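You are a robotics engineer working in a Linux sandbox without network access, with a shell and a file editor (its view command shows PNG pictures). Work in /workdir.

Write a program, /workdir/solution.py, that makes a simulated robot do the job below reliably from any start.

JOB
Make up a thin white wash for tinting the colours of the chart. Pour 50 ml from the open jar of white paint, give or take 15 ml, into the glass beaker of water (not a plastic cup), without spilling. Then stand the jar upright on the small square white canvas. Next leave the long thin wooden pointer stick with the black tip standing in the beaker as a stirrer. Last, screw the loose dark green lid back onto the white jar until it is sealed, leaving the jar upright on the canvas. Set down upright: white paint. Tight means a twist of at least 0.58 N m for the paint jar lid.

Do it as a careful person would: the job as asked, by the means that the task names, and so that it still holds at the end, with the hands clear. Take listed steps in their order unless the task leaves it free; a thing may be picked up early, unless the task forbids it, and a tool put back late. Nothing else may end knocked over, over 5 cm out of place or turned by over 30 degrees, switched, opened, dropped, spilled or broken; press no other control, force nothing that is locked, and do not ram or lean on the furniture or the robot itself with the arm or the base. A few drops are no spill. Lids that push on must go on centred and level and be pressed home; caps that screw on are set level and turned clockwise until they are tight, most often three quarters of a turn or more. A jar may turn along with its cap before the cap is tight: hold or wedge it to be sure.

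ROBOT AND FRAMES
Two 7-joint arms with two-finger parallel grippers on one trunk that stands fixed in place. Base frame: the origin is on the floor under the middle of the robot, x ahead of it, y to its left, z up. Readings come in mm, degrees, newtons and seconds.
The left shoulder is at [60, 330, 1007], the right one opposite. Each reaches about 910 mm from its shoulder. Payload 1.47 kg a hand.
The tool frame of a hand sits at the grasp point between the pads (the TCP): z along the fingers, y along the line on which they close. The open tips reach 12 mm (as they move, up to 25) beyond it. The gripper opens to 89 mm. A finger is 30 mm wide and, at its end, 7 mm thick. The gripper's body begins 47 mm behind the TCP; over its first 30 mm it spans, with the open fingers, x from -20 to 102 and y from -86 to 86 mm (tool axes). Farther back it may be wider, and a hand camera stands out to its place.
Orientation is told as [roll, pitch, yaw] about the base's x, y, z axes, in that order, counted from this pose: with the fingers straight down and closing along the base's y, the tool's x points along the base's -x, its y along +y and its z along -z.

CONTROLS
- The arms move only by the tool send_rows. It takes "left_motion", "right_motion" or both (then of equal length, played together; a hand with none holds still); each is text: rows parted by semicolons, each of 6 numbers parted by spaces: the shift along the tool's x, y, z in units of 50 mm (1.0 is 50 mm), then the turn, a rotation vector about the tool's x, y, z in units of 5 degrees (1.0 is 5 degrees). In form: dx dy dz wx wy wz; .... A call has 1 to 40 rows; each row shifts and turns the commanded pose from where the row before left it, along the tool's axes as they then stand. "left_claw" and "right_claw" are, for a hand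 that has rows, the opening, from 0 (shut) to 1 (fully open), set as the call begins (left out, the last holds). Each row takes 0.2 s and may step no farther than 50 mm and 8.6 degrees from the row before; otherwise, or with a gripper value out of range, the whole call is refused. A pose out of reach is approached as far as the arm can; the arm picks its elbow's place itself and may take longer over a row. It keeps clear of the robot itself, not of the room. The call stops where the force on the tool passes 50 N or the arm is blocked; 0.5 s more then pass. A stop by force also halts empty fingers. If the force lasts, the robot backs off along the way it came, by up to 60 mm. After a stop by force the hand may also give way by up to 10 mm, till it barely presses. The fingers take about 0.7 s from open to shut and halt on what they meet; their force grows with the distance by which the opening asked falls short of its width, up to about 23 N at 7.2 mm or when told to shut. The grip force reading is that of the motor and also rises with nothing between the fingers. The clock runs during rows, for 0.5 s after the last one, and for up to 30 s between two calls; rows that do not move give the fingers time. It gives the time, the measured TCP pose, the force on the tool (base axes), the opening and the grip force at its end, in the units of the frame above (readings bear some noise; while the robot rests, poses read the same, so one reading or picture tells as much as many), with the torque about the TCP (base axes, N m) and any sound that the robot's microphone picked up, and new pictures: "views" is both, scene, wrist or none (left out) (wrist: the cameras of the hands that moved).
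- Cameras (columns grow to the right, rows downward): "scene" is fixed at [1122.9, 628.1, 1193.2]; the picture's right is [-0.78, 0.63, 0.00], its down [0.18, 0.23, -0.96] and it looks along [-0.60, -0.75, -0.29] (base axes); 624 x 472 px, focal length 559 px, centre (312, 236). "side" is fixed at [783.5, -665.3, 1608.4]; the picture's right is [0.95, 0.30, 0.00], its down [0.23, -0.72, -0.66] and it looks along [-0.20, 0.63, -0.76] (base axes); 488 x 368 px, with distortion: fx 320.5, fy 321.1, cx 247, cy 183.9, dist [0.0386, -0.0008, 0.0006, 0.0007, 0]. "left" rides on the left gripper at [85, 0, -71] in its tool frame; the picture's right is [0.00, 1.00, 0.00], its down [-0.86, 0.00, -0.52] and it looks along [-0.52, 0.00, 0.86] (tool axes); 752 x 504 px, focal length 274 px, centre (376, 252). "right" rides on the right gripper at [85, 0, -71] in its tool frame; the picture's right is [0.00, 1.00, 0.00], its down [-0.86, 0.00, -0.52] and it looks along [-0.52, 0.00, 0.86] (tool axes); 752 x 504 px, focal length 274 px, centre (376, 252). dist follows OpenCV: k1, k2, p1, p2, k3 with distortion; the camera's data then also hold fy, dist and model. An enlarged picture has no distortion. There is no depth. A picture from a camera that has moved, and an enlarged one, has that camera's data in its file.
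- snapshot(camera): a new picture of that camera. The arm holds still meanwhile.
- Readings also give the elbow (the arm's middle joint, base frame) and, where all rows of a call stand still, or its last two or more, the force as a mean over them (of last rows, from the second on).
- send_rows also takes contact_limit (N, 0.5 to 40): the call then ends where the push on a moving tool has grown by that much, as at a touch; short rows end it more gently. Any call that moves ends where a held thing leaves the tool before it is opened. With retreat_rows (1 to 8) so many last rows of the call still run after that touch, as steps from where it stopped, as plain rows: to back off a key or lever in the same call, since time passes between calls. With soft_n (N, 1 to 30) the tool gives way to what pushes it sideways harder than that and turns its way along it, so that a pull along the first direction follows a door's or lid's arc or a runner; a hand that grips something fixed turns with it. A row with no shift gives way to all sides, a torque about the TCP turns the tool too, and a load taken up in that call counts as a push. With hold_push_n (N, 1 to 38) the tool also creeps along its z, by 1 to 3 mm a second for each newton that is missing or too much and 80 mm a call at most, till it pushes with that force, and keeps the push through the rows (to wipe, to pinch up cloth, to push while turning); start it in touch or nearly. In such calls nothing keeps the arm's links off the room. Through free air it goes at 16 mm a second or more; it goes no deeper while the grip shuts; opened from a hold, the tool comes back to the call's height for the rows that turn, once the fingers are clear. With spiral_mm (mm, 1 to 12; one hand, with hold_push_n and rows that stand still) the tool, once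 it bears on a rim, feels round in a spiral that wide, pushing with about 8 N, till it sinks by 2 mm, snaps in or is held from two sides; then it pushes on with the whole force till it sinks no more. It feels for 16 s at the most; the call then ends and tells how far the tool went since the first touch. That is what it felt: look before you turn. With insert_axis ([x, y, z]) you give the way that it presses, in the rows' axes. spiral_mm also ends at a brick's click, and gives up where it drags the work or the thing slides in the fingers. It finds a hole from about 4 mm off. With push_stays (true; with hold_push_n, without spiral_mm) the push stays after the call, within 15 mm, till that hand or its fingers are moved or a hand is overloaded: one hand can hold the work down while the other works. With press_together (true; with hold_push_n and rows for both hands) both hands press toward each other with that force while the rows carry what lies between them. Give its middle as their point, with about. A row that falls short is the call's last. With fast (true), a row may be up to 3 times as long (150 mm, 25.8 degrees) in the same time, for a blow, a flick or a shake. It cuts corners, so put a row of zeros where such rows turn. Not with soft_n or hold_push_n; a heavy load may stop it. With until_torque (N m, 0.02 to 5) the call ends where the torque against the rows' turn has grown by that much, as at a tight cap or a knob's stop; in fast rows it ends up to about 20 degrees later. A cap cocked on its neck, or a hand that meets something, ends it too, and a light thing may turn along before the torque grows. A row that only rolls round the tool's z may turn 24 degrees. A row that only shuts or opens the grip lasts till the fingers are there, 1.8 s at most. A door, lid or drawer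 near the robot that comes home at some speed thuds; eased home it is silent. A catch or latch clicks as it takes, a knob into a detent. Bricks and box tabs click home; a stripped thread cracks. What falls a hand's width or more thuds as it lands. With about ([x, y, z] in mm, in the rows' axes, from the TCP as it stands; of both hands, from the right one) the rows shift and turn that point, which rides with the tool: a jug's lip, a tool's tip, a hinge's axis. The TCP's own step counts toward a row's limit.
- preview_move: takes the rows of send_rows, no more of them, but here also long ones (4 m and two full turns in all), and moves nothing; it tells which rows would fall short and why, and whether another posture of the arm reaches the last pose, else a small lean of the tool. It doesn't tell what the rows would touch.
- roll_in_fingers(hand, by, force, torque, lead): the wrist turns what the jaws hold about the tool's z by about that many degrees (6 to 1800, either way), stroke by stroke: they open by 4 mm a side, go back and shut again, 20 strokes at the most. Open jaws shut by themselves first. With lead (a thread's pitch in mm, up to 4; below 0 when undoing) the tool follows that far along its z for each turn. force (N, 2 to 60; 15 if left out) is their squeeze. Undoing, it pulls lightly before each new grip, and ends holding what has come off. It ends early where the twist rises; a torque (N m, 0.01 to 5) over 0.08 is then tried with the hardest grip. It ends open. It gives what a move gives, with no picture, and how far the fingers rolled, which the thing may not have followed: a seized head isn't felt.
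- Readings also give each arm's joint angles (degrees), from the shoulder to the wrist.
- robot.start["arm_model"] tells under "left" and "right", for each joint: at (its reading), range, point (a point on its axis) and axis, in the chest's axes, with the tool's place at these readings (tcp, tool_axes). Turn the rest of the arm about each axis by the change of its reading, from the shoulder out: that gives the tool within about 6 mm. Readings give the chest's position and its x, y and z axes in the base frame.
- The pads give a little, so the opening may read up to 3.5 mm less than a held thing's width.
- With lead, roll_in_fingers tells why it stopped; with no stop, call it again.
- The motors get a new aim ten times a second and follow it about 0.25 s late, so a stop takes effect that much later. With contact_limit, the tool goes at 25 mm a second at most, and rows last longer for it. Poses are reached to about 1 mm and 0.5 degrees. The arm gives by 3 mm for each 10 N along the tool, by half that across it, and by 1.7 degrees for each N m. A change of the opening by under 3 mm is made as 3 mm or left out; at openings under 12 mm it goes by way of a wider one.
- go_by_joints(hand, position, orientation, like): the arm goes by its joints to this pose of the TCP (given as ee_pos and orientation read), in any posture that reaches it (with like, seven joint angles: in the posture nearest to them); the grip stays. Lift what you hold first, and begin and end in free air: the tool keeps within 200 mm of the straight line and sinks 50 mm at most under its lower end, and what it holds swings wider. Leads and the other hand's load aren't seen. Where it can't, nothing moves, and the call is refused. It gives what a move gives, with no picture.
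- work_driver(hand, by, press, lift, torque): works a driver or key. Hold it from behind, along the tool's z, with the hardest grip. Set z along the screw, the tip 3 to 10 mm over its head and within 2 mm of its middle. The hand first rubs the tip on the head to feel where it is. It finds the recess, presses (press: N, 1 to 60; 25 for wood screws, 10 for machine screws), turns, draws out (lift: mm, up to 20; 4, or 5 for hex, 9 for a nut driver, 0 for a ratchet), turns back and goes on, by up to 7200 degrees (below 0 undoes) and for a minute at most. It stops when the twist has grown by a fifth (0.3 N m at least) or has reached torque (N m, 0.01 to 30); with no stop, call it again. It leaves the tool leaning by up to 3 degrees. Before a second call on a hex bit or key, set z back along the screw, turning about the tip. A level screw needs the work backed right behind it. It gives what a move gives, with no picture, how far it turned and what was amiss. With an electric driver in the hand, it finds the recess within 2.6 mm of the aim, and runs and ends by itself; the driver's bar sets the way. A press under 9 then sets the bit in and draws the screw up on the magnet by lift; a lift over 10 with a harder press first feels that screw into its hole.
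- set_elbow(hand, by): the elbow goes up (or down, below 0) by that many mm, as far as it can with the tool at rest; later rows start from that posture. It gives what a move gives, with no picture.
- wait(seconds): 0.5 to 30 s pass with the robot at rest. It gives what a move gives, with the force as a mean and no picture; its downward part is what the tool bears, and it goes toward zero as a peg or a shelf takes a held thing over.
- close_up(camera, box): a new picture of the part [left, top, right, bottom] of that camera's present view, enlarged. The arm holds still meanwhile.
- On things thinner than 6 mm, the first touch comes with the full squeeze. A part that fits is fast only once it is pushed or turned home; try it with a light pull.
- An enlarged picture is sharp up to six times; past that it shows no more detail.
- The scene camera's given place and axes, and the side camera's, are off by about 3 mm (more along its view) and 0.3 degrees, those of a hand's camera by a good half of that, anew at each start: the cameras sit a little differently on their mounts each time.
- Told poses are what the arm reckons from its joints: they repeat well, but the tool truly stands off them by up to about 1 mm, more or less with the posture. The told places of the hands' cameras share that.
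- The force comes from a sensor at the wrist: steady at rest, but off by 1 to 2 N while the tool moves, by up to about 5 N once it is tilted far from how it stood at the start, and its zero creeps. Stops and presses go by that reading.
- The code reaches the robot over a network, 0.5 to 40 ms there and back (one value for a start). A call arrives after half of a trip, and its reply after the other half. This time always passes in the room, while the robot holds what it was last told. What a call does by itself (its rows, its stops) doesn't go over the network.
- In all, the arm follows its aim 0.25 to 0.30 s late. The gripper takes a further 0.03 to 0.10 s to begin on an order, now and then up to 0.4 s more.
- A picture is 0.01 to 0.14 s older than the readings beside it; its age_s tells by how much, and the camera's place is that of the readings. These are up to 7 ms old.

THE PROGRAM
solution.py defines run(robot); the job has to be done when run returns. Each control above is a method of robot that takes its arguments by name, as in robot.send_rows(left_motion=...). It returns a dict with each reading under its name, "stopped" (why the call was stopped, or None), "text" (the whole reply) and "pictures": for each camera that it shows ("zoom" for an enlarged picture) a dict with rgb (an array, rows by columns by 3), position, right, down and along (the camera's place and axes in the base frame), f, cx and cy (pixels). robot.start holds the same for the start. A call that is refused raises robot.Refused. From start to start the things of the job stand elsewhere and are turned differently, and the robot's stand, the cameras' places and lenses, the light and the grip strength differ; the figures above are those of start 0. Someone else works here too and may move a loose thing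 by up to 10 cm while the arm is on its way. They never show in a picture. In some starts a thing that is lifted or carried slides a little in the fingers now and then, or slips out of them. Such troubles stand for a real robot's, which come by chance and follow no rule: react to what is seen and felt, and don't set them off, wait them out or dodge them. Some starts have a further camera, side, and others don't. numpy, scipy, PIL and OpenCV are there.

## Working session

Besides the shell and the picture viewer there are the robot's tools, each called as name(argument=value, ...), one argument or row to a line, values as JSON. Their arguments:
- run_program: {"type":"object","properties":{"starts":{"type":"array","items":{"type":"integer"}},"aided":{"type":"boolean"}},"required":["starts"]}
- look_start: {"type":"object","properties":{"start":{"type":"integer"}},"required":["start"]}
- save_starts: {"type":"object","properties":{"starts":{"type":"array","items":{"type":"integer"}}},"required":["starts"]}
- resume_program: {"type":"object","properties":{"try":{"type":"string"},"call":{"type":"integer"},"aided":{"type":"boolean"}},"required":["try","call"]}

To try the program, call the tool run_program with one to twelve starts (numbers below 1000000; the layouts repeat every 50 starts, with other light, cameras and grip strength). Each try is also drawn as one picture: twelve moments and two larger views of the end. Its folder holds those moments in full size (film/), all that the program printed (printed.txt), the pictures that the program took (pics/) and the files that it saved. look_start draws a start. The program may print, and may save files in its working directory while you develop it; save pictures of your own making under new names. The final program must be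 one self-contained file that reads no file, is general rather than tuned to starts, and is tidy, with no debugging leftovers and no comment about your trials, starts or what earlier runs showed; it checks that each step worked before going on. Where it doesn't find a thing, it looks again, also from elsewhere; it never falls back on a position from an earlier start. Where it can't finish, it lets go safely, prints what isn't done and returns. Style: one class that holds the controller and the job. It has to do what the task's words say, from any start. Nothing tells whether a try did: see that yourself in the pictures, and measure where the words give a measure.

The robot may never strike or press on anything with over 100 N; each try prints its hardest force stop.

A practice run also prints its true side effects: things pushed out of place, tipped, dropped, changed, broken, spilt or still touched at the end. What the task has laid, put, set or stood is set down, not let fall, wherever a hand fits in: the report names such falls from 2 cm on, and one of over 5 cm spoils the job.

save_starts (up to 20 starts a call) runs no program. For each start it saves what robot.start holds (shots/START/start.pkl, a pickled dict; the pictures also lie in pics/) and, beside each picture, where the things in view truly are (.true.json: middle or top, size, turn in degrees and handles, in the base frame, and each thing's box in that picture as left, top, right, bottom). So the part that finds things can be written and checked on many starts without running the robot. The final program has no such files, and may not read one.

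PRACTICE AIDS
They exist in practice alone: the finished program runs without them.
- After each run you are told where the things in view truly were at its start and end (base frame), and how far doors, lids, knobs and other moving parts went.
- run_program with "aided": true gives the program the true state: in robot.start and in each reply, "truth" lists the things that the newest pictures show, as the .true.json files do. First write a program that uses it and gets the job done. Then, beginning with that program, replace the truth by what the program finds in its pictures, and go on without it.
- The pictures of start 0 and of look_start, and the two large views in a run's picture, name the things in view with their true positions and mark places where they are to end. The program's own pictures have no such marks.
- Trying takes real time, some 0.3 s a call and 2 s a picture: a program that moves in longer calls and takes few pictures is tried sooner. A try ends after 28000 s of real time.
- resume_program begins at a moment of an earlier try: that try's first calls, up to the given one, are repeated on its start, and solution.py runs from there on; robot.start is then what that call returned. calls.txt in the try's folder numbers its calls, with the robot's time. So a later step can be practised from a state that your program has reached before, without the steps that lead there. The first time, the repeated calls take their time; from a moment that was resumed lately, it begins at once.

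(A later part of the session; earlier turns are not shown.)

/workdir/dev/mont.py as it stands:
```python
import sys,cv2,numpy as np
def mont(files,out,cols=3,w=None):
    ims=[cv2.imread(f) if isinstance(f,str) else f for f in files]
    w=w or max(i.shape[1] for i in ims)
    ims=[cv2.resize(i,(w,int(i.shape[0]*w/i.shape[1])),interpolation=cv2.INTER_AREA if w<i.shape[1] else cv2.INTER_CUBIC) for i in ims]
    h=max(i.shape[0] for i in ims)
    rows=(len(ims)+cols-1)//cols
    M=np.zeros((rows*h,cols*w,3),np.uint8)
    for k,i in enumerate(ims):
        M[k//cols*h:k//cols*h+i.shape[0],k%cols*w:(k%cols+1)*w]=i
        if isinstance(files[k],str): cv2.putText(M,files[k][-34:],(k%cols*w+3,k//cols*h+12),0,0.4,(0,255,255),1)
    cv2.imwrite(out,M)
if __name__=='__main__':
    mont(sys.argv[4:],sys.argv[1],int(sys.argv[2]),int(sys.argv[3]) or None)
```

run_program(
  starts=[13,0,9,14,3],
  aided=true,
)

```text
start 13: the program ran to its end; ended at 109 s after 74 calls; force stops 0; side effects: none; picture: runs/006_start13/film.png
truly, at the start (base frame, mm): white paint jar middle [670.0, -100.0, 824.0], turned -90.0 degrees; brush water pot middle [772.0, 138.0, 809.0], turned -146.0 degrees; mini canvas middle [741.0, -391.0, 768.0], turned -87.0 degrees; pointer stick middle [606.0, 44.0, 765.0], turned 8.0 degrees; masking tape strip middle [486.0, -25.0, 761.0], turned -90.0 degrees; masking tape strip middle [511.0, -25.0, 761.0], turned -90.0 degrees; masking tape strip middle [536.0, -25.0, 761.0], turned -90.0 degrees; taped chart of green mixes middle [584.0, 141.0, 761.0], turned -90.0 degrees; masking tape strip middle [561.0, -25.0, 761.0], turned -90.0 degrees
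truly, at the end (base frame, mm): white paint jar middle [701.0, -348.0, 839.0], turned -145.0 degrees; brush water pot middle [772.0, 138.0, 809.0], turned -146.0 degrees; mini canvas middle [717.0, -365.0, 768.0], turned -88.0 degrees; pointer stick middle [606.0, 45.0, 765.0], turned 8.0 degrees; paint jar lid middle [701.0, -348.0, 894.0], turned 12.0 degrees; stir stick middle [828.0, -485.0, 836.0], turned -178.0 degrees; mixing cup middle [810.0, -220.0, 791.0], turned -90.0 degrees; eraser middle [565.0, -420.0, 766.0], turned -102.0 degrees; stir stick middle [803.0, -528.0, 833.0], turned -64.0 degrees; stir stick middle [857.0, -502.0, 834.0], turned 117.0 degrees; stick holder cup middle [830.0, -515.0, 798.0], turned -90.0 degrees; paint scale tare button middle [904.0, -365.0, 779.0], slid to -0.0 (shut 0.0, open 2.0); stir stick middle [836.0, -546.0, 837.0], turned 9.0 degrees; pencil middle [520.0, -430.0, 764.0], turned -84.0 degrees; black paint tube middle [1000.0, -425.0, 842.0], turned 75.0 degrees; long tape strip middle [653.0, -69.0, 761.0], turned -90.0 degrees
truly, parts that move: paint scale tare button slides from 0 (shut) to 2 (open) mm: -0 at the start, -0 to -0 on the way, -0 at the end; black tube lid turns from 0 (shut) to 150 (open) degrees: -0 at the start, -0 to -0 on the way, -0 at the end

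start 0: the program ran to its end; ended at 118 s after 78 calls; force stops 0; side effects: none; picture: runs/006_start0/film.png
truly, at the start (base frame, mm): white paint jar middle [720.0, -50.0, 824.0], turned -90.0 degrees; brush water pot middle [811.0, 234.0, 809.0], turned 114.0 degrees; mini canvas middle [720.0, -344.0, 768.0], turned 82.0 degrees; pointer stick middle [656.0, 94.0, 765.0], turned 8.0 degrees; masking tape strip middle [536.0, 25.0, 761.0], turned -90.0 degrees; masking tape strip middle [561.0, 25.0, 761.0], turned -90.0 degrees; paint jar lid middle [590.0, -150.0, 771.0], turned -90.0 degrees; masking tape strip middle [586.0, 25.0, 761.0], turned -90.0 degrees
truly, at the end (base frame, mm): white paint jar middle [722.0, -351.0, 839.0], turned -114.0 degrees; brush water pot middle [811.0, 234.0, 809.0], turned 114.0 degrees; mini canvas middle [710.0, -335.0, 768.0], turned 82.0 degrees; pointer stick middle [656.0, 95.0, 765.0], turned 8.0 degrees; paint jar lid middle [722.0, -351.0, 894.0], turned 47.0 degrees; eraser middle [615.0, -370.0, 766.0], turned -102.0 degrees; stir stick middle [874.0, -435.0, 837.0], turned -171.0 degrees; stir stick middle [853.0, -478.0, 833.0], turned -64.0 degrees; pencil middle [570.0, -380.0, 764.0], turned -84.0 degrees; stir stick middle [907.0, -452.0, 834.0], turned 117.0 degrees; stir stick middle [885.0, -496.0, 837.0], turned 9.0 degrees; stick holder cup middle [880.0, -465.0, 798.0], turned -90.0 degrees; mixing cup middle [860.0, -170.0, 791.0], turned -90.0 degrees; paint scale tare button middle [954.0, -315.0, 779.0], slid to -0.0 (shut 0.0, open 2.0); taped chart of green mixes middle [634.0, 191.0, 761.0], turned -90.0 degrees; black paint tube middle [1050.0, -375.0,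 842.0], turned 75.0 degrees
truly, parts that move: paint scale tare button slides from 0 (shut) to 2 (open) mm: -0 at the start, -0 to -0 on the way, -0 at the end

start 9: the program ran to its end; ended at 98 s after 66 calls; force stops 0; side effects: none; picture: runs/006_start9/film.png
truly, at the start (base frame, mm): white paint jar middle [670.0, -50.0, 824.0], turned -90.0 degrees; brush water pot middle [738.0, 325.0, 809.0], turned -171.0 degrees; mini canvas middle [718.0, -326.0, 768.0], turned 35.0 degrees; pointer stick middle [606.0, 94.0, 765.0], turned 8.0 degrees; masking tape strip middle [486.0, 25.0, 761.0], turned -90.0 degrees; masking tape strip middle [511.0, 25.0, 761.0], turned -90.0 degrees; masking tape strip middle [536.0, 25.0, 761.0], turned -90.0 degrees; paint jar lid middle [540.0, -150.0, 771.0], turned -90.0 degrees; masking tape strip middle [561.0, 25.0, 761.0], turned -90.0 degrees; taped chart of green mixes middle [584.0, 191.0, 761.0], turned -90.0 degrees; masking tape strip middle [586.0, 25.0, 761.0], turned -90.0 degrees
truly, at the end (base frame, mm): white paint jar middle [714.0, -321.0, 839.0], turned -125.0 degrees; brush water pot middle [738.0, 325.0, 809.0], turned -171.0 degrees; mini canvas middle [718.0, -326.0, 768.0], turned 35.0 degrees; pointer stick middle [606.0, 94.0, 765.0], turned 8.0 degrees; paint jar lid middle [714.0, -321.0, 894.0], turned 13.0 degrees; stir stick middle [824.0, -435.0, 837.0], turned -171.0 degrees; stir stick middle [803.0, -478.0, 833.0], turned -64.0 degrees; stir stick middle [857.0, -452.0, 834.0], turned 117.0 degrees; mixing cup middle [810.0, -170.0, 791.0], turned -90.0 degrees; eraser middle [565.0, -370.0, 766.0], turned -102.0 degrees; stick holder cup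 middle [830.0, -465.0, 798.0], turned -90.0 degrees; stir stick middle [835.0, -496.0, 837.0], turned 9.0 degrees; paint scale tare button middle [904.0, -315.0, 779.0], slid to -0.0 (shut 0.0, open 2.0); pencil middle [520.0, -380.0, 764.0], turned -84.0 degrees; black paint tube middle [1000.0, -375.0, 842.0], turned 75.0 degrees; paint scale middle [990.0, -260.0, 769.0], turned -90.0 degrees
truly, parts that move: paint scale tare button slides from 0 (shut) to 2 (open) mm: -0 at the start, -0 to -0 on the way, -0 at the end

start 14: the program ran to its end; ended at 114 s after 76 calls; force stops 0; side effects: none; picture: runs/006_start14/film.png
truly, at the start (base frame, mm): white paint jar middle [670.0, 0.0, 824.0], turned -90.0 degrees; brush water pot middle [780.0, 278.0, 809.0], turned -152.0 degrees; mini canvas middle [715.0, -286.0, 768.0], turned 148.0 degrees; pointer stick middle [606.0, 144.0, 765.0], turned 8.0 degrees; paint jar lid middle [540.0, -100.0, 771.0], turned -90.0 degrees; masking tape strip middle [486.0, 75.0, 761.0], turned -90.0 degrees; masking tape strip middle [511.0, 75.0, 761.0], turned -90.0 degrees; taped chart of green mixes middle [584.0, 241.0, 761.0], turned -90.0 degrees; pencil middle [520.0, -330.0, 764.0], turned -84.0 degrees; masking tape strip middle [536.0, 75.0, 761.0], turned -90.0 degrees; masking tape strip middle [561.0, 75.0, 761.0], turned -90.0 degrees; eraser middle [565.0, -320.0, 766.0], turned -102.0 degrees; masking tape strip middle [586.0, 75.0, 761.0], turned -90.0 degrees; masking tape strip middle [612.0, 75.0, 761.0], turned -90.0 degrees
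truly, at the end (base frame, mm): white paint jar middle [716.0, -285.0, 839.0], turned -125.0 degrees; brush water pot middle [780.0, 278.0, 809.0], turned -152.0 degrees; mini canvas middle [715.0, -286.0, 768.0], turned 148.0 degrees; pointer stick middle [606.0, 144.0, 765.0], turned 8.0 degrees; paint jar lid middle [716.0, -285.0, 895.0], turned 18.0 degrees; stir stick middle [824.0, -385.0, 837.0], turned -171.0 degrees; stir stick middle [803.0, -428.0, 833.0], turned -64.0 degrees; stir stick middle [857.0, -402.0, 834.0], turned 117.0 degrees; stir stick middle [835.0, -446.0, 837.0], turned 9.0 degrees; stick holder cup middle [830.0, -415.0, 798.0], turned -90.0 degrees; eraser middle [565.0, -320.0, 766.0], turned -102.0 degrees; mixing cup middle [810.0, -120.0, 791.0], turned -90.0 degrees; paint scale tare button middle [904.0, -265.0, 779.0], slid to -0.0 (shut 0.0, open 2.0); pencil middle [520.0, -330.0, 764.0], turned -84.0 degrees; black paint tube middle [1000.0, -325.0, 842.0], turned 75.0 degrees; paint scale middle [990.0, -210.0, 769.0], turned -90.0 degrees
truly, parts that move: paint scale tare button slides from 0 (shut) to 2 (open) mm: -0 at the start, -0 to -0 on the way, -0 at the end

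start 3: the program ran to its end; ended at 101 s after 67 calls; force stops 0; side effects: none; picture: runs/006_start3/film.png
truly, at the start (base frame, mm): white paint jar middle [620.0, -50.0, 824.0], turned -90.0 degrees; brush water pot middle [678.0, 354.0, 809.0], turned 62.0 degrees; mini canvas middle [573.0, -256.0, 768.0], turned 82.0 degrees; pointer stick middle [556.0, 95.0, 765.0], turned 8.0 degrees; masking tape strip middle [436.0, 25.0, 761.0], turned -90.0 degrees; masking tape strip middle [461.0, 25.0, 761.0], turned -90.0 degrees; taped chart of green mixes middle [534.0, 191.0, 761.0], turned -90.0 degrees; paint jar lid middle [490.0, -150.0, 771.0], turned -90.0 degrees; masking tape strip middle [486.0, 25.0, 761.0], turned -90.0 degrees; masking tape strip middle [511.0, 25.0, 761.0], turned -90.0 degrees; masking tape strip middle [536.0, 25.0, 761.0], turned -90.0 degrees; masking tape strip middle [562.0, 25.0, 761.0], turned -90.0 degrees; long tape strip middle [604.0, 80.0, 761.0], turned -90.0 degrees; masking tape strip middle [587.0, 25.0, 761.0], turned -90.0 degrees; long tape strip middle [604.0, 31.0, 761.0], turned -90.0 degrees
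truly, at the end (base frame, mm): white paint jar middle [573.0, -255.0, 839.0], turned -132.0 degrees; brush water pot middle [678.0, 354.0, 809.0], turned 62.0 degrees; mini canvas middle [573.0, -256.0, 768.0], turned 82.0 degrees; pointer stick middle [556.0, 95.0, 765.0], turned 8.0 degrees; paint jar lid middle [573.0, -255.0, 894.0], turned 4.0 degrees; eraser middle [515.0, -370.0, 766.0], turned -102.0 degrees; pencil middle [470.0, -380.0, 764.0], turned -84.0 degrees; mixing cup middle [760.0, -170.0, 791.0], turned -90.0 degrees; stir stick middle [774.0, -435.0, 837.0], turned -171.0 degrees; long tape strip middle [603.0, -19.0, 761.0], turned -90.0 degrees; stir stick middle [753.0, -478.0, 833.0], turned -64.0 degrees; stir stick middle [807.0, -452.0, 834.0], turned 117.0 degrees; taped chart of green mixes middle [534.0, 191.0, 761.0], turned -90.0 degrees; paint scale tare button middle [854.0, -315.0, 779.0], slid to -0.0 (shut 0.0, open 2.0); masking tape strip middle [562.0, 25.0, 761.0], turned -90.0 degrees; masking tape strip middle [587.0, 25.0, 761.0], turned -90.0 degrees
truly, parts that move: paint scale tare button slides from 0 (shut) to 2 (open) mm: -0 at the start, -0 to -0 on the way, -0 at the end
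```

```bash
cd /workdir; f() { sed -E 's/ j \[[^]]*\]//; s/\.0\b//g; s/paint jar lid/lid/; s/white paint jar/jar/; s/, /,/g' | cut -c1-170; }; head -22 runs/006_start13/log.txt | tail -15 | f; for s in 0 13; do echo == $s; awk '/short/{p=1} p' runs/006_start$s/log.txt | grep -v "tr mini" | f | awk '/  tr lid/{printf "%s", "   "$5" "$6; next} /  tr jar/{print "  "$5" "$6; next} {print}'; done; grep -h "TEXT" runs/006*/log.txt | grep -v "times; it" | cut -d' ' -f3- | cut -c1-150 | sed -E 's/row [0-9]+/row N/' | sort | uniq -c
```

```text
4 11 travel right [741,-391,909] [-5,50,0,53,-0,77,42] [-4.5,49.2,-1.2,54,1,76.7,40.8] [-0.6,-0.3,-0.1]
6 12.6 mv right [741,-391.2,810.8]  err [0,-0.2,-0.2] 0 F [-0.1,-0.1,0.1] [0.01,-0.02,0.01] w 40.3
7 14.6   TEXT ["stopped in row 8 (right hand): the force on the tool changed by as much as was asked; the commanded pose now lies on the row's lin"]
7 14.6 mv right [741.6,-390.8,799.7]  err [0.6,0.2,8.7] 0 F [-0.5,0.1,1.6] [0,0,-0.01] w 40.3
8 17.4   TRUTH mini canvas [717,-366,767] -87 0
8 17.4 mv right [712.7,-361,799]  err [-0.1,-0.7,-0.7] 0.2 F [1.8,-1.9,4.7] [-0.02,0.09,0.03] w 40.3
9 18.9 mv right [712.1,-360.5,907.2]  err [-0.6,0.5,-1.8] 0.1 F [-0.1,-0.1,0.1] [0.01,0,0] w 40.3
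10 20.1 mv right [712.1,-360.5,907]  err [-0.6,0.5,-2] 0.1 F [0,0,0.2] [-0.01,0.01,0] w 89
11 20.1   tr mini canvas [717,-365,768] -87 0
12 23.2   TRUTH jar [635,-78,825] -112 0
12 23.2 travel right [570.65,-100,929.17] [45,23,0,135,55,-52,-19] [46.4,23.2,-1.7,135.6,54.5,-51.4,-18.1] [-0.25,-0.5,0.33]
13 23.2   TEXT ['1.39 times; it has an f,cx and cy of its own']
14 25 mv right [535.3,-78.1,859.3]  err [-0.3,-0.1,0.1] 0.3 F [0,0.3,0.2] [-0.01,0.03,-0.04] w 89
15 25   TEXT ['2.05 times; it has an f,cx and cy of its own']
16 25.8 mv right [545,-78.2,854.7]  err [0.2,-0.2,-0.4] 0.4 F [-0.2,0.1,0.2] [-0.01,0.02,-0.02] w 89
== 0
47 65.3 short 36.84
48 68.8 travel left [616.22,-262.31,888] [50,54,0,81,-162,48,168] [47.9,53.5,2.5,81.3,-163.1,48.6,166.1] [-0.82,-0.19,-0.2]
49 70.2 mv left [628.6,-270.8,837.8]  err [0.3,0.5,-0.2] 0.1 F [-0.4,-1.2,0.3] [0.02,0.05,0.18] w 88.8
51 72.2 mv left [676.1,-307.2,838]  err [-0.3,-0.2,0] 0.1 F [-0.5,-1.3,-0.2] [-0.02,0,0.19] w 88.8
52 74 mv left [675.6,-306.8,837.5]  err [-0.8,0.2,-0.5] 0.4 F [-3.4,2.9,0.2] [-0.01,0.05,0.04] w 63.2
   [708,-330,896] -90  [708,-330,838] -151
55 80.9 mv right [707.9,-330.6,905.6]  err [2.4,-1.4,-2.7] 0.5 F [2.4,-1.6,7.2] [0.01,-0.04,0.07] w 68.8
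55 80.9 ori [-0.3,-0.3,43.4]
   [708,-331,894] 84  [708,-331,838] -151
57 83.4   TRUTH jar [716,-334,839] -143 0
57 83.4 mv right [708.2,-331.1,906.6]  err [0.3,-0.5,1] 0.2 F [-0.2,0,-0.1] [0,-0.04,0] w 88.8
58 85.8 mv right [705.6,-330.9,898.6] BAD err [-2.3,-0.3,-7] 0.5 F [2.4,-2.8,-0.2] [0.02,-0.03,-0.05] w 88.8
59 87.6 mv right [709.7,-336.3,905.6] BAD err [4.1,-5.4,7] 1.8 F [9.7,-8.3,4.1] [-0.33,-0.36,-0.07] w 68.8
60 91.1   TEXT ['stopped in row 15 (right hand): the torque grew by the amount asked; the commanded pose is now the measured one']
60 91.1 mv right [710.6,-332,905.2]  err [0.9,4.3,-0.4] 105.2 F [3.1,-3.7,-0.4] [-0.09,-0.09,0.11] w 68.8
60 91.1 ori [-0.3,-0.5,148.4]
   [715,-335,895] 37  [717,-336,839] -137
62 93.1 mv right [711.1,-333.1,905.2]  err [0.5,-1.1,0] 0.8 F [4,-4,-0.3] [-0.16,-0.11,0.47] w 68.8
   [715,-336,895] 35  [717,-338,840] -137
63 95.1 mv right [711,-332.8,905.2]  err [0.4,-0.8,0] 1.1 F [4.2,-4.5,0] [-0.09,-0.06,0.58] w 68.8
   [715,-336,895] 32  [717,-338,840] -137
64 97.7 mv right [711.3,-333,905.7]  err [0.7,-1,0.5] 1 F [3,-4.3,0.5] [-0.16,-0.1,0.55] w 68.8
   [716,-337,895] 30  [718,-339,840] -138
65 99.4 mv right [710.8,-332.3,905.9]  err [0.2,-0.3,0.7] 1.2 F [1.8,-3.5,1.2] [-0.1,-0.12,0.66] w 68.3
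   [716,-337,895] 30  [718,-339,840] -138
66 101.4 mv right [710.8,-331.9,905.8]  err [0.2,0.1,0.6] 1.4 F [0.4,-3.1,1.9] [-0.07,0,0.72] w 68.1
   [716,-337,895] 28  [718,-339,840] -138
67 103.2 mv right [710.5,-331.3,905.8]  err [-0.1,0.7,0.6] 1.4 F [1,-3.1,2.3] [0.03,0.01,0.8] w 68.1
   [716,-338,895] 27  [718,-339,839] -138
68 104.9 mv right [710.4,-330.6,905.6]  err [-0.2,1.4,0.4] 1.2 F [0.7,-2.5,2.1] [-0.05,0.02,0.74] w 67.6
   [716,-338,895] 26  [718,-340,839] -138
69 106.7 mv right [710.4,-330.5,905.7]  err [-0.2,1.5,0.5] 1.6 F [1.1,-2.6,1.6] [-0.05,-0.12,0.9] w 67.6
   [716,-338,895] 24  [718,-340,840] -139
70 108.5 mv right [710.8,-330.6,905.4]  err [0.2,1.4,0.2] 1.4 F [0.5,-2.5,2.6] [0.01,0.04,0.91] w 67.6
   [716,-339,895] 22  [718,-340,839] -139
71 109.3   TRUTH jar [723,-349,839] -117 0
71 109.3   TEXT ['stopped in row 1 (left hand): the held thing left the tool; the commanded pose is now the measured one']
71 109.3 mv right [710.3,-329.9,904.3]  err [-0.3,2.1,-0.9] 0.3 F [0.1,0,-0.3] [0.01,0.01,0] w 88.8
72 110.6 mv right [710.3,-332.4,950.2]  err [-0.3,-0.4,0] 0.1 F [0.1,0.3,-0.6] [-0.05,0,-0.01] w 88.8
73 112 mv left [675,-306.4,836.4]  err [-1.4,0.6,-1.6] 0.5 F [-1,-1.2,0.1] [0.01,0.04,0.24] w 88.8
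74 113.4 mv left [626.9,-270.1,836.2]  err [-1.4,1.2,-1.8] 0.5 F [0,-1.5,-0.2] [0.01,0,0.17] w 88.8
76 113.4   TEXT ['2.60 times; it has an f,cx and cy of its own']
   [722,-351,894] 47  [722,-351,839] -114
77 114.8 mv left [615.4,-260.6,886.8]  err [-0.8,1.7,-1.2] 0.5 F [-0.1,-1.3,-0.2] [-0.02,-0.01,0.15] w 88.8
78 118.4 travel left [470,250,1080] [13,-41,0,153,-22,26,29] [13.5,-41.3,-0.5,152.9,-22.3,25.8,29.6] [-0.2,-0.3,-0.1]
78 118.4 real 288.14
== 13
47 65.7 short 41.26
48 69.2 travel left [604.92,-273.03,888] [51,54,0,81,-162,48,167] [48.7,53.5,2.8,81.2,-162.9,48.3,165.7] [-0.62,-0.27,0.1]
49 70.5 mv left [616.8,-282.4,837.9]  err [-0,-0.2,-0.1] 0.1 F [1.7,-2.3,-0.2] [-0.02,-0.05,0.14] w 89
51 72.5 mv left [664.5,-318.6,838.2]  err [0.2,0.2,0.2] 0.2 F [1.5,-2.4,0.1] [0,-0.02,0.16] w 89
52 74.1 mv left [664.8,-318.4,837.4]  err [0.5,0.4,-0.6] 0.5 F [1.6,0,-0.1] [0.03,0.01,0.17] w 60.5
   [698,-346,896] -90  [698,-346,838] -150
55 81 mv right [697.9,-346.2,905.9]  err [0.3,-2,-2.7] 0.2 F [-0.8,-1.7,7.9] [0.05,0.17,0.07] w 68.8
55 81 ori [-0.1,0.3,42.4]
   [698,-346,894] 84  [698,-346,838] -149
57 82.8 mv right [697.5,-347.3,906.8]  err [-0.4,-1.1,0.9] 0 F [0.2,0.1,0.2] [-0.01,0.04,0] w 89
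58 85.1 mv right [696.8,-343.5,900] BAD err [-1.1,2.7,-5.9] 0.4 F [-0.3,0.5,0.3] [-0.09,-0.05,-0.01] w 89
59 86.8 mv right [698.2,-345.9,901.8]  err [1.4,-2.4,1.8] 0.5 F [3.5,-2.2,1] [-0.01,-0.12,0.04] w 68.8
60 89.7   TEXT ['stopped in row 12 (right hand): the torque grew by the amount asked; the commanded pose is now the measured one']
60 89.7 mv right [700,-347.8,901.2]  err [3.2,-4.3,1.2] 123.9 F [2.7,-0.5,0.8] [-0.08,-0.07,-0.09] w 68.8
60 89.7 ori [-0.1,1.2,166.6]
   [699,-347,894] 23  [699,-348,839] -145
62 91.5 mv right [700.1,-348.2,901.3]  err [0.1,-0.4,0.1] 1.2 F [4.1,-2.1,0.1] [-0.04,-0.17,0.52] w 68.8
   [699,-348,895] 21  [699,-348,839] -146
63 93.4 mv right [699.9,-348.2,901.2]  err [-0.1,-0.4,0] 1.4 F [3.1,-2.3,0.1] [-0.09,-0.08,0.67] w 68.8
   [699,-348,894] 18  [699,-348,839] -147
64 95.2 mv right [700,-348.2,901]  err [0,-0.4,-0.2] 1.5 F [3.5,-2.6,0.5] [-0.02,0.09,0.75] w 68.8
   [699,-348,894] 15  [699,-348,839] -147
65 97.1 mv right [700.1,-348.5,901.1]  err [0.1,-0.7,-0.1] 1.6 F [2.5,-2.8,1.6] [0.01,0.11,0.89] w 68.8
   [699,-348,894] 12  [699,-348,839] -147
66 98.8 mv right [700,-348.6,901.1]  err [0,-0.8,-0.1] 1.9 F [3.5,-3.1,0.7] [-0.06,0.12,0.96] w 68.8
   [699,-348,894] 10  [699,-349,839] -147
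67 100.2 mv right [700.1,-348.4,901.3]  err [0.1,-0.6,0.1] 1.7 F [0.1,0.4,0.3] [-0.07,0.02,0] w 89
68 101.5 mv right [699.3,-346.8,944.4]  err [-0.7,1,-1.8] 0.4 F [0.1,0,-0.2] [0,0.02,0] w 89
69 102.5 mv left [664.1,-319.1,836.8]  err [-0.2,-0.3,-1.2] 0.3 F [1.7,-2.5,-0.2] [-0.03,-0.07,0.16] w 89
70 103.8 mv left [616.4,-281.2,837.2]  err [-0.4,1,-0.8] 0.3 F [1.6,-2.7,0] [-0.01,-0.04,0.19] w 89
72 103.8   TEXT ['2.65 times; it has an f,cx and cy of its own']
   [701,-348,894] 12  [701,-348,839] -145
73 105.2 mv left [605.2,-272.4,886.9]  err [0.3,0.6,-1.1] 0.3 F [1.6,-2.4,-0.4] [-0.05,-0.08,0.16] w 89
74 108.8 travel left [470,250,1080] [13,-41,0,153,-21,26,29] [13.7,-41.2,-0.7,152.9,-23.1,25.7,30.3] [0,-0.2,-0.5]
74 108.8 real 346.6
      5   TEXT ["stopped in row N (right hand): the force on the tool changed by as much as was asked; the commanded pose now lies on the row's li"]
      7   TEXT ["stopped in row N (right hand): the force on the tool changed by as much as was asked; the commanded pose now lies on the row's lin"]
      1   TEXT ['stopped in row N (left hand): the held thing left the tool; the commanded pose is now the measured one']
      5   TEXT ['stopped in row N (right hand): the torque grew by the amount asked; the commanded pose is now the measured one']
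```

```bash
cd /workdir; f() { sed -E 's/ j \[[^]]*\]//; s/\.0\b//g; s/paint jar lid/lid/; s/white paint jar/jar/; s/, /,/g' | cut -c1-170; }; for s in 9 3; do echo == $s; awk '/short/{p=1} p' runs/006_start$s/log.txt | grep -v "tr mini\|travel\|TEXT\|ori" | f | awk '/  tr lid/{printf "%s", "   "$5" "$6; next} /  tr jar/{print "  "$5" "$6; next} {print}' | head -24; done; grep -H TRUTH runs/006*/log.txt | grep -v ":0 0.0" | cut -c1-120;  grep "mv right" runs/006_start14/log.txt | tail -18 | f | sed 's/.*F//' | tr '\n' ' '
```

```text
== 9
39 54 short 35.24
41 59 mv left [635.6,-264.3,837.9]  err [-0.3,-0.2,-0.1] 0.3 F [-1.4,1,1.6] [0.13,0.17,-0.02] w 88.7
43 61 mv left [685.1,-299.6,839.2]  err [0.6,-0.3,1.2] 0.2 F [-1.2,1.3,2.3] [0.16,0.21,-0.1] w 88.7
44 62.5 mv left [684.6,-298.7,837.5]  err [0.1,0.6,-0.5] 0.1 F [1.2,1.5,1.6] [0.13,0.18,-0.06] w 69.5
   [714,-320,896] -84  [714,-320,838] -125
47 69.5 mv right [713.5,-321,905.7]  err [0,-0.9,-2.9] 0.2 F [-2.8,-1,6.8] [-0.08,0.1,0.04] w 68.3
   [714,-320,894] 90  [714,-320,838] -125
49 71.3 mv right [713.1,-321.6,906.9]  err [-0.4,-0.6,1.2] 0.1 F [0,0.5,0.3] [-0.07,-0.02,0] w 88.7
50 73.7 mv right [712.6,-320.6,900.1] BAD err [-0.9,0.4,-5.6] 0.2 F [-0.1,0.2,0.4] [-0.03,-0.01,0] w 88.7
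51 75.4 mv right [713.4,-320.8,900.9]  err [0.8,-0.2,0.8] 0.3 F [1.2,-1.7,0.2] [-0.13,-0.03,0.02] w 68.9
52 78.3 mv right [713.9,-321.2,900.2]  err [1.3,-0.6,0.1] 122.5 F [0.6,-0.4,2.4] [-0.08,0.04,-0.42] w 68.9
   [714,-320,894] 26  [714,-320,838] -125
54 80.2 mv right [714,-321.7,899.9]  err [0.1,-0.5,-0.3] 1.5 F [-0.8,-1.1,2.9] [-0.09,-0.04,0.44] w 68.9
   [714,-321,894] 25  [714,-321,838] -126
55 82.1 mv right [713.8,-321.7,899.5]  err [-0.1,-0.5,-0.7] 1.8 F [1.3,-0.8,2] [-0.05,-0.03,0.57] w 68.9
   [714,-321,893] 22  [714,-321,838] -126
56 83.9 mv right [714,-321.7,899.4]  err [0.1,-0.5,-0.8] 1.8 F [-2.8,-1.3,3.7] [-0.14,0.09,0.6] w 68.9
   [714,-321,893] 19  [714,-321,838] -126
57 85.7 mv right [714,-321.8,899.4] BAD err [0.1,-0.6,-0.8] 2.2 F [-2.4,-1.7,2.3] [-0.07,-0.11,0.8] w 68.9
   [714,-321,893] 17  [714,-321,838] -126
58 87.8 mv right [713.9,-321.9,899.6]  err [0,-0.7,-0.6] 0.3 F [-0.5,-3.3,1.2] [-0.14,-0.08,1.01] w 68.9
   [714,-321,894] 12  [714,-321,838] -127
59 88.8 mv right [713.9,-320.3,899.6]  err [0,0.9,-0.6] 1.2 F [-0.3,0.5,0.3] [-0.08,-0.05,-0.01] w 88.7
60 90.2 mv right [713.4,-321.2,944.6]  err [-0.5,0,-0.6] 1.3 F [-0.1,0.5,-0.1] [-0.08,-0.02,0] w 88.7
== 3
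39 54 short 18
41 59 mv left [512.1,-205.6,837.8]  err [-1,-0.5,-0.2] 0.1 F [0.3,0,-0.4] [-0.05,-0.03,0.06] w 88.8
43 61 mv left [559.2,-243,838]  err [0,0.5,0] 0.2 F [0.3,0.4,-0.2] [-0.03,0,0.01] w 88.8
44 62.6 mv left [559.1,-242.7,837.6]  err [-0.1,0.8,-0.4] 0.4 F [2.6,1.2,-0.5] [-0.23,-0.04,0.08] w 73.2
   [573,-254,896] -90  [573,-254,838] -130
47 69.5 mv right [573.5,-255.5,906]  err [0,0,-3] 0.2 F [-2.8,-1.2,8.2] [-0.08,0.13,0.06] w 68.7
   [573,-255,894] 84  [573,-255,838] -130
49 71.6 mv right [573.2,-256.1,907.4]  err [-0.3,-0.6,1.4] 0.1 F [0.3,-0.1,0] [0.01,0.05,0] w 88.8
50 74.1 mv right [572.7,-254.6,902.1] BAD err [-0.8,0.9,-3.9] 0.1 F [0.4,0,0] [-0.01,0.06,0.01] w 88.8
51 75.6 mv right [573.4,-255.4,902.7]  err [0.7,-0.8,0.6] 0.2 F [4.1,-1.1,0.1] [-0.04,0,0] w 68.7
52 78.6 mv right [573.9,-255.5,902.1]  err [1.2,-0.9,0] 121.9 F [1.3,0.4,2.1] [0.02,-0.04,-0.39] w 68.7
   [573,-255,894] 20  [573,-255,838] -130
54 80.6 mv right [573.5,-255.7,901.6]  err [-0.4,-0.2,-0.5] 1.5 F [0.9,-1,2.8] [0.07,0.05,0.37] w 68.7
   [572,-255,893] 19  [572,-255,838] -131
55 82.4 mv right [573.4,-255.7,901.5]  err [-0.5,-0.2,-0.6] 1.7 F [0.5,-1,2.8] [0.03,0.06,0.56] w 68.7
   [572,-255,893] 16  [572,-255,838] -131
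56 84.4 mv right [573.2,-255.8,901.7]  err [-0.7,-0.3,-0.4] 1.8 F [0.5,-0.8,0.2] [-0.05,-0.12,0.68] w 68.7
   [572,-255,894] 13  [572,-255,838] -131
57 86.4 mv right [573.4,-255.8,901.7] BAD err [-0.5,-0.3,-0.4] 2 F [-0.5,-1.2,0.5] [-0.01,-0.15,0.78] w 68.7
   [572,-255,894] 10  [572,-255,838] -132
58 88.6 mv right [573.9,-255.6,901.5]  err [0,-0.1,-0.6] 0.3 F [-1.4,-2,0.2] [0,-0.02,0.9] w 68.7
   [573,-255,893] 5  [573,-255,838] -132
59 90.6 mv right [574.1,-256.2,901.7]  err [0.2,-0.7,-0.4] 0.3 F [-1.1,-2.7,0.2] [0.01,0.03,0.98] w 68.7
   [573,-255,893] 2  [573,-255,838] -133
runs/006_start0/log.txt:8 16.2   TRUTH mini canvas [710.0, -334.0, 768.0] 82.0 0
runs/006_start0/log.txt:12 22.0   TRUTH white paint jar [701.0, -32.0, 825.0] -117.0 0
runs/006_start0/log.txt:57 83.4   TRUTH white paint jar [716.0, -334.0, 839.0] -143.0 0
runs/006_start0/log.txt:71 109.3   TRUTH white paint jar [723.0, -349.0, 839.0] -117.0 0
runs/006_start13/log.txt:2 8.3   TRUTH paint jar lid [540.0, -200.0, 771.0] -90.0 0
runs/006_start13/log.txt:8 17.4   TRUTH mini canvas [717.0, -366.0, 767.0] -87.0 0
runs/006_start13/log.txt:12 23.2   TRUTH white paint jar [635.0, -78.0, 825.0] -112.0 0
 [1.3,-0.3,1.2] [-0.1,-0.06,-0.1] w 67.3  [0.2,-0.7,2.3] [0,-0.03,0.15] w 67.3  [0.3,-0.5,2.2] [0.02,-0.03,0.11] w 67.3  [0.2,-0.3,2.2] [0.04,-0.04,0.08] w 67.3  [0.5,-0.5,2.4] [0.05,0,0.06] w 67.3  [1.1,-0.4,2] [-0.12,-0.05,0.15] w 67.3  [0.7,-0.8,2.7] [-0.03,0.02,0.53] w 67.3  [-1.5,-1.2,3.2] [0,-0.01,0.61] w 67.3  [-1.4,-0.6,3.1] [-0.07,0,0.58] w 67.3  [0.3,-0.6,2.6] [0.01,-0.02,0.37] w 67.3  [0.5,-0.4,2.5] [-0.01,-0.01,0.37] w 67.3  [0.7,-0.3,2.5] [0,0.02,0.1] w 67.3  [0.8,0,2.5] [-0.06,0.03,0.08] w 67.3  [0.9,0.1,2.3] [-0.02,0.04,0.08] w 67.3  [0.7,0,2.6] [0,0.01,0.21] w 67.3  [-0.2,-0.7,2.6] [-0.02,-0.06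,0.48] w 67.3  [0,0.2,-0.2] [-0.04,0,-0.01] w 88.4  [0,0.2,-0.2] [-0.02,0,0] w 88.4 
```

```bash
cd /workdir; python3 dev/mont.py v/a.png 3 620 runs/006_start{9,3,14}/tw0.png runs/006_start9/{hold0,hold1,endz}.png
```

```text
(no output)
```

View /workdir/v/a.png

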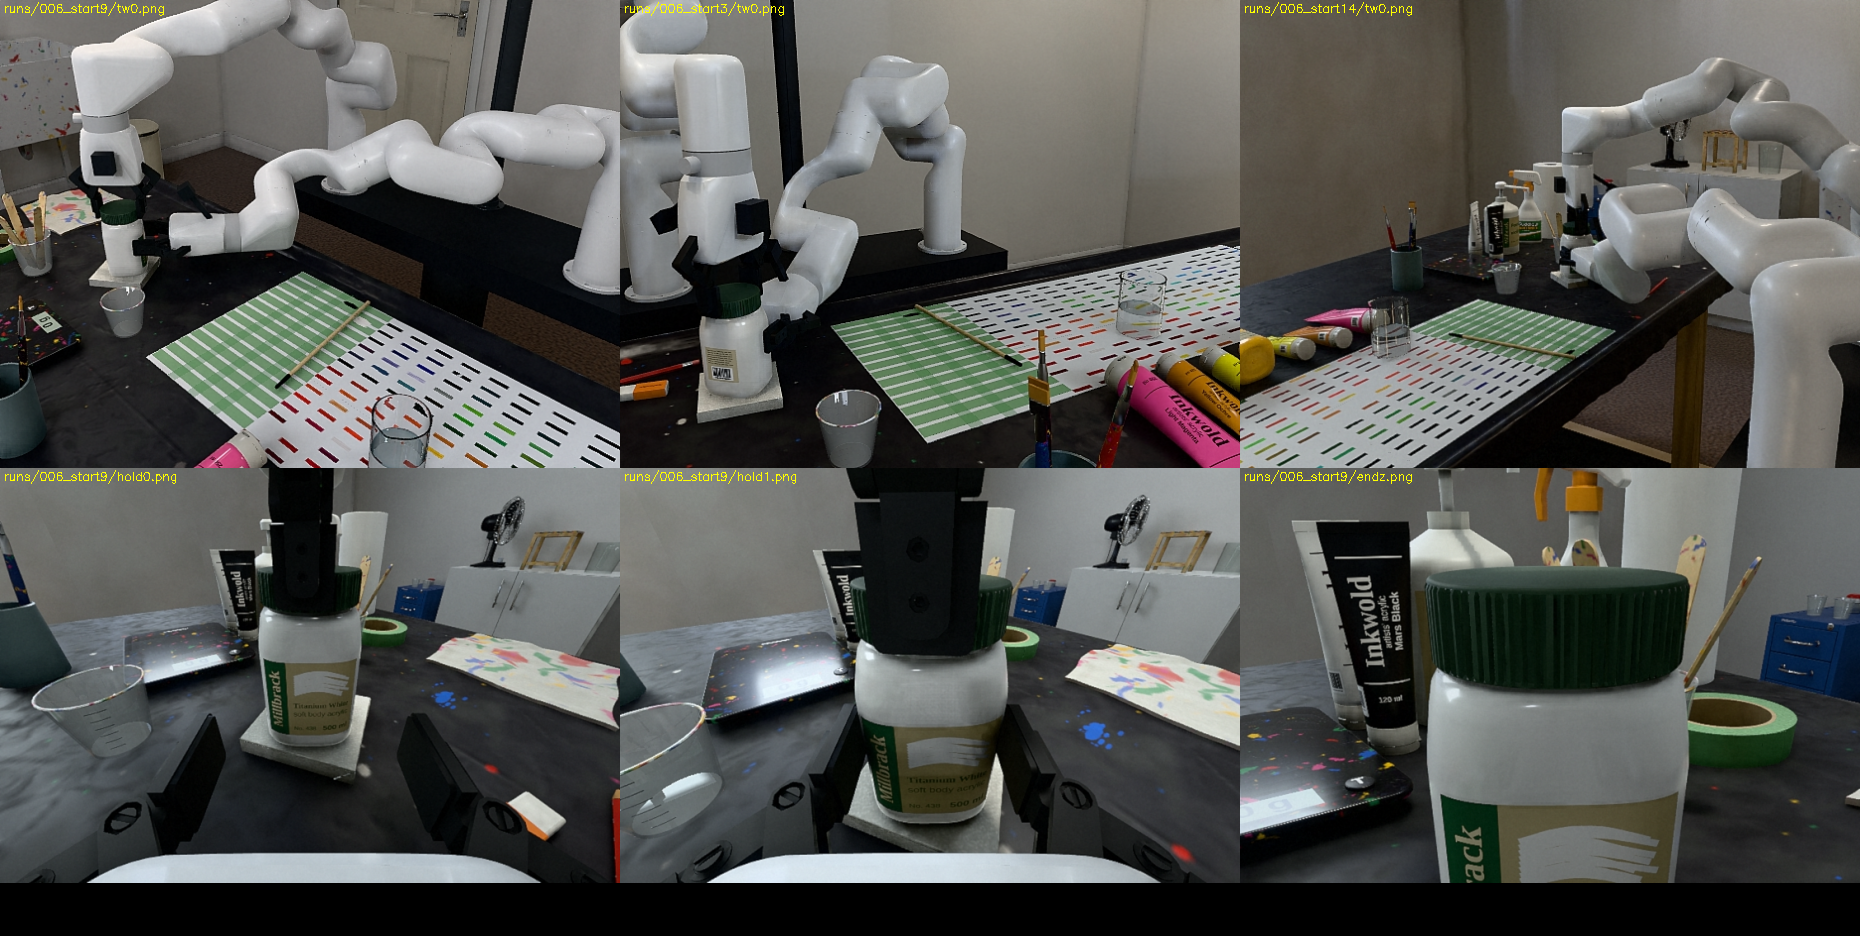

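```bash
cd /workdir; f() { sed -E 's/\.0\b//g; s/paint jar lid/lid/; s/white paint jar/jar/; s/, /,/g' | cut -c1-190; }; for s in 14; do echo == $s; awk '/short/{p=1} p' runs/006_start$s/log.txt | grep -v "tr mini\|travel\|TEXT\|ori" | f | awk '/  tr lid/{printf "%s", "   "$5" "$6; next} /  tr jar/{print "  "$5" "$6; next} {printf "%s", $0}' | head -24; done; grep -i "finger_force\|finger force" runs/006_start14/calls.txt | head -3; sed -n '45,47p' runs/006_start14/calls.txt | cut -c1-300
```

```text
== 14
39 53.4 short 1841 58.3 mv left [650.3,-240.8,838.2]  err [-0.2,0.3,0.2] 0.2 j [44,62,3,75,-165,51,167] F [-0.3,-0.2,-1] [-0.09,-0.13,0.05] w 88.743 60.3 mv left [699.8,-274.2,838]  err [-0.3,0.7,0] 0.1 j [43,79,4,43,-163,35,162] F [-0.6,0.2,-1] [-0.09,-0.12,0.03] w 88.744 62 mv left [699.8,-274.1,837.9]  err [-0.3,0.8,-0.1] 0.1 j [43,79,4,43,-164,35,162] F [0.9,-0.1,-1.3] [-0.18,-0.17,-0.02] w 72.8   [716,-285,896] -96  [716,-285,837] -124
47 68.9 mv right [716.8,-286.4,904.6]  err [0.8,-0.1,-2.8] 0.2 j [25,46,-35,67,25,74,126] F [-2.8,-0.9,7.6] [-0.08,0.04,0.03] w 68.3   [717,-285,894] 78  [717,-285,837] -124
49 70.7 mv right [716.5,-286.8,905.8]  err [-0.3,-0.4,1.2] 0.1 j [25,46,-35,67,25,74,126] F [0.1,0.2,-0.3] [-0.02,0.01,0.02] w 88.450 73.1 mv right [715.9,-285.4,898.8] BAD err [-0.9,1,-5.8] 0.3 j [4,42,0,69,0,70,-49] F [-0.4,0.3,-0.3] [-0.03,-0.06,0] w 88.451 74.8 mv right [716.6,-286.3,898.9]  err [0.7,-0.9,0.1] 0.4 j [4,42,0,69,0,70,-48] F [1.7,-1.6,-0.3] [-0.08,-0.06,0.02] w 67.352 76.2 mv right [717.1,-286.1,898.7]  err [1.2,-0.7,-0.1] 168.5 j [6,41,-3,69,2,69,-32] F [1.3,-0.3,1.2] [-0.1,-0.06,-0.1] w 67.3   [716,-285,894] 61  [716,-285,838] -125
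54 78.2 mv right [717,-286.1,898.5]  err [-0.1,0,-0.2] 0.3 j [6,41,-4,70,3,69,-29] F [0.2,-0.7,2.3] [0,-0.03,0.15] w 67.3   [716,-285,894] 58  [716,-285,838] -125
55 80 mv right [716.9,-286.2,898.4]  err [-0.2,-0.1,-0.3] 0.3 j [6,41,-4,70,3,69,-27] F [0.3,-0.5,2.2] [0.02,-0.03,0.11] w 67.3   [716,-285,894] 55  [716,-285,838] -125
56 82 mv right [716.9,-286.3,898.4]  err [-0.2,-0.2,-0.3] 0.5 j [7,41,-5,70,3,69,-24] F [0.2,-0.3,2.2] [0.04,-0.04,0.08] w 67.3   [716,-285,894] 52  [716,-285,838] -125
57 84 mv right [716.9,-286.3,898.4]  err [-0.2,-0.2,-0.3] 0.4 j [7,41,-5,70,4,69,-21] F [0.5,-0.5,2.4] [0.05,0,0.06] w 67.3   [716,-285,894] 49  [716,-285,838] -125
58 85.9 mv right [716.9,-286.2,898]  err [-0.2,-0.1,-0.7] 0.6 j [8,41,-6,70,4,69,-18] F [1.1,-0.4,2] [-0.12,-0.05,0.15] w 67.3   [716,-285,894] 46  [716,-285,838] -125
59 87.9 mv right [716.9,-286.4,898]  err [-0.2,-0.3,-0.7] 1.3 j [8,41,-6,70,4,69,-16] F [0.7,-0.8,2.7] [-0.03,0.02,0.53] w 67.3   [716,-286,894] 44  [716,-286,838] -126
60 89.7 mv right [717.1,-286.5,898.1]  err [0,-0.4,-0.6] 1.2 j [8,41,-7,70,5,69,-13] F [-1.5,-1.2,3.2] [0,-0.01,0.61] w 67.3   [716,-286,894] 41  [716,-286,838] -126
61 91.4 mv right [717.1,-286.6,898.2]  err [0,-0.5,-0.5] 1.2 j [8,41,-7,69,5,69,-10] F [-1.4,-0.6,3.1] [-0.07,0,0.58] w 67.3   [716,-286,894] 38  [716,-286,838] -126
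62 93.4 mv right [716.9,-286.7,898.3]  err [-0.2,-0.6,-0.4] 0.9 j [9,41,-8,70,5,69,-7] F [0.3,-0.6,2.6] [0.01,-0.02,0.37] w 67.3   [716,-286,894] 35  [716,-286,838] -126
63 95.2 mv right [716.9,-286.7,898.3]  err [-0.2,-0.6,-0.4] 0.9 j [9,41,-8,70,6,69,-5] F [0.5,-0.4,2.5] [-0.01,-0.01,0.37] w 67.3   [716,-286,894] 32  [716,-286,838] -126
64 97.1 mv right [717,-286.6,898.3]  err [-0.1,-0.5,-0.4] 0.4 j [9,42,-9,70,6,69,-1] F [0.7,-0.3,2.5] [0,0.02,0.1] w 67.3   [716,-286,893] 28  [716,-286,838] -125
65 98.9 mv right [717,-286.6,898.2]  err [-0.1,-0.5,-0.5] 0.1 j [10,42,-9,70,6,69,2] F [0.8,0,2.5] [-0.06,0.03,0.08] w 67.3   [716,-286,893] 25  [716,-286,838] -125
66 100.7 mv right [716.9,-286.6,898.2]  err [-0.2,-0.5,-0.5] 0.4 j [10,42,-10,70,7,69,4] F [0.9,0.1,2.3] [-0.02,0.04,0.08] w 67.3   [716,-285,893] 22  [716,-286,838] -125
67 102.6 mv right [716.9,-286.6,898.2]  err [-0.2,-0.5,-0.5] 0.4 j [10,42,-10,70,7,69,7] F [0.7,0,2.6] [0,0.01,0.21] w 67.3   [716,-285,893] 19  [716,-286,838] -125
68 104.6 mv right [717,-286.6,898.1]  err [-0.1,-0.5,-0.6] 1 j [11,42,-11,69,7,69,10] F [-0.2,-0.7,2.6] [-0.02,-0.06,0.48] w 67.3   [716,-285,893] 17  [716,-286,838] -126
69 105.6 mv right [716.8,-286.5,897]  err [-0.3,-0.4,-1.7] 0.1 j [11,42,-11,70,7,69,10] F [0,0.2,-0.2] [-0.04,0,-0.01] w 88.470 107 mv right [717.1,-286.2,943]  err [0,-0.1,-0.7] 0.1 j [10,41,-11,64,7,76,11] F [0,0.2,-0.2] [-0.02,0,0] w 88.471 107.9 mv left [699.7,-273.7,837.3]  err [-0.4,1.2,-0.7] 0.7 j [43,79,4,43,-164,35,163] F [0,-0.3,-1.6] [-0.13,-0.19,0.04] w 88.772 109.3 mv left [650.5,-239.6,837.4]  err [-0,1.5,-0.6] 0.6 j [44,62,4,76,-166,51,167] F [0.1,-0.2,-1.3] [-0.12,-0.17,0.02] w 88.7   [716,-285,895] 18  [716,-285,839] -125
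75 110.8 mv left [638.3,-230.9,886.9]  err [0.2,1.8,-1.1] 0.6 j [43,52,4,84,-165,50,166] F [-0.4,-0.2,-1.2] [-0.11,-0.16,0.06] w 88.776 114.3 real 296.3145 62.0 s snapshot
46 62.1 s snapshot
47 68.9 s send_rows
```

```bash
cd /workdir; python3 dev/mont.py v/a.png 2 752 runs/005_start{0,13}/ov{L,R}.png  runs/005_start16/ov{Lz,Rz}.png
```

```text
(no output)
```

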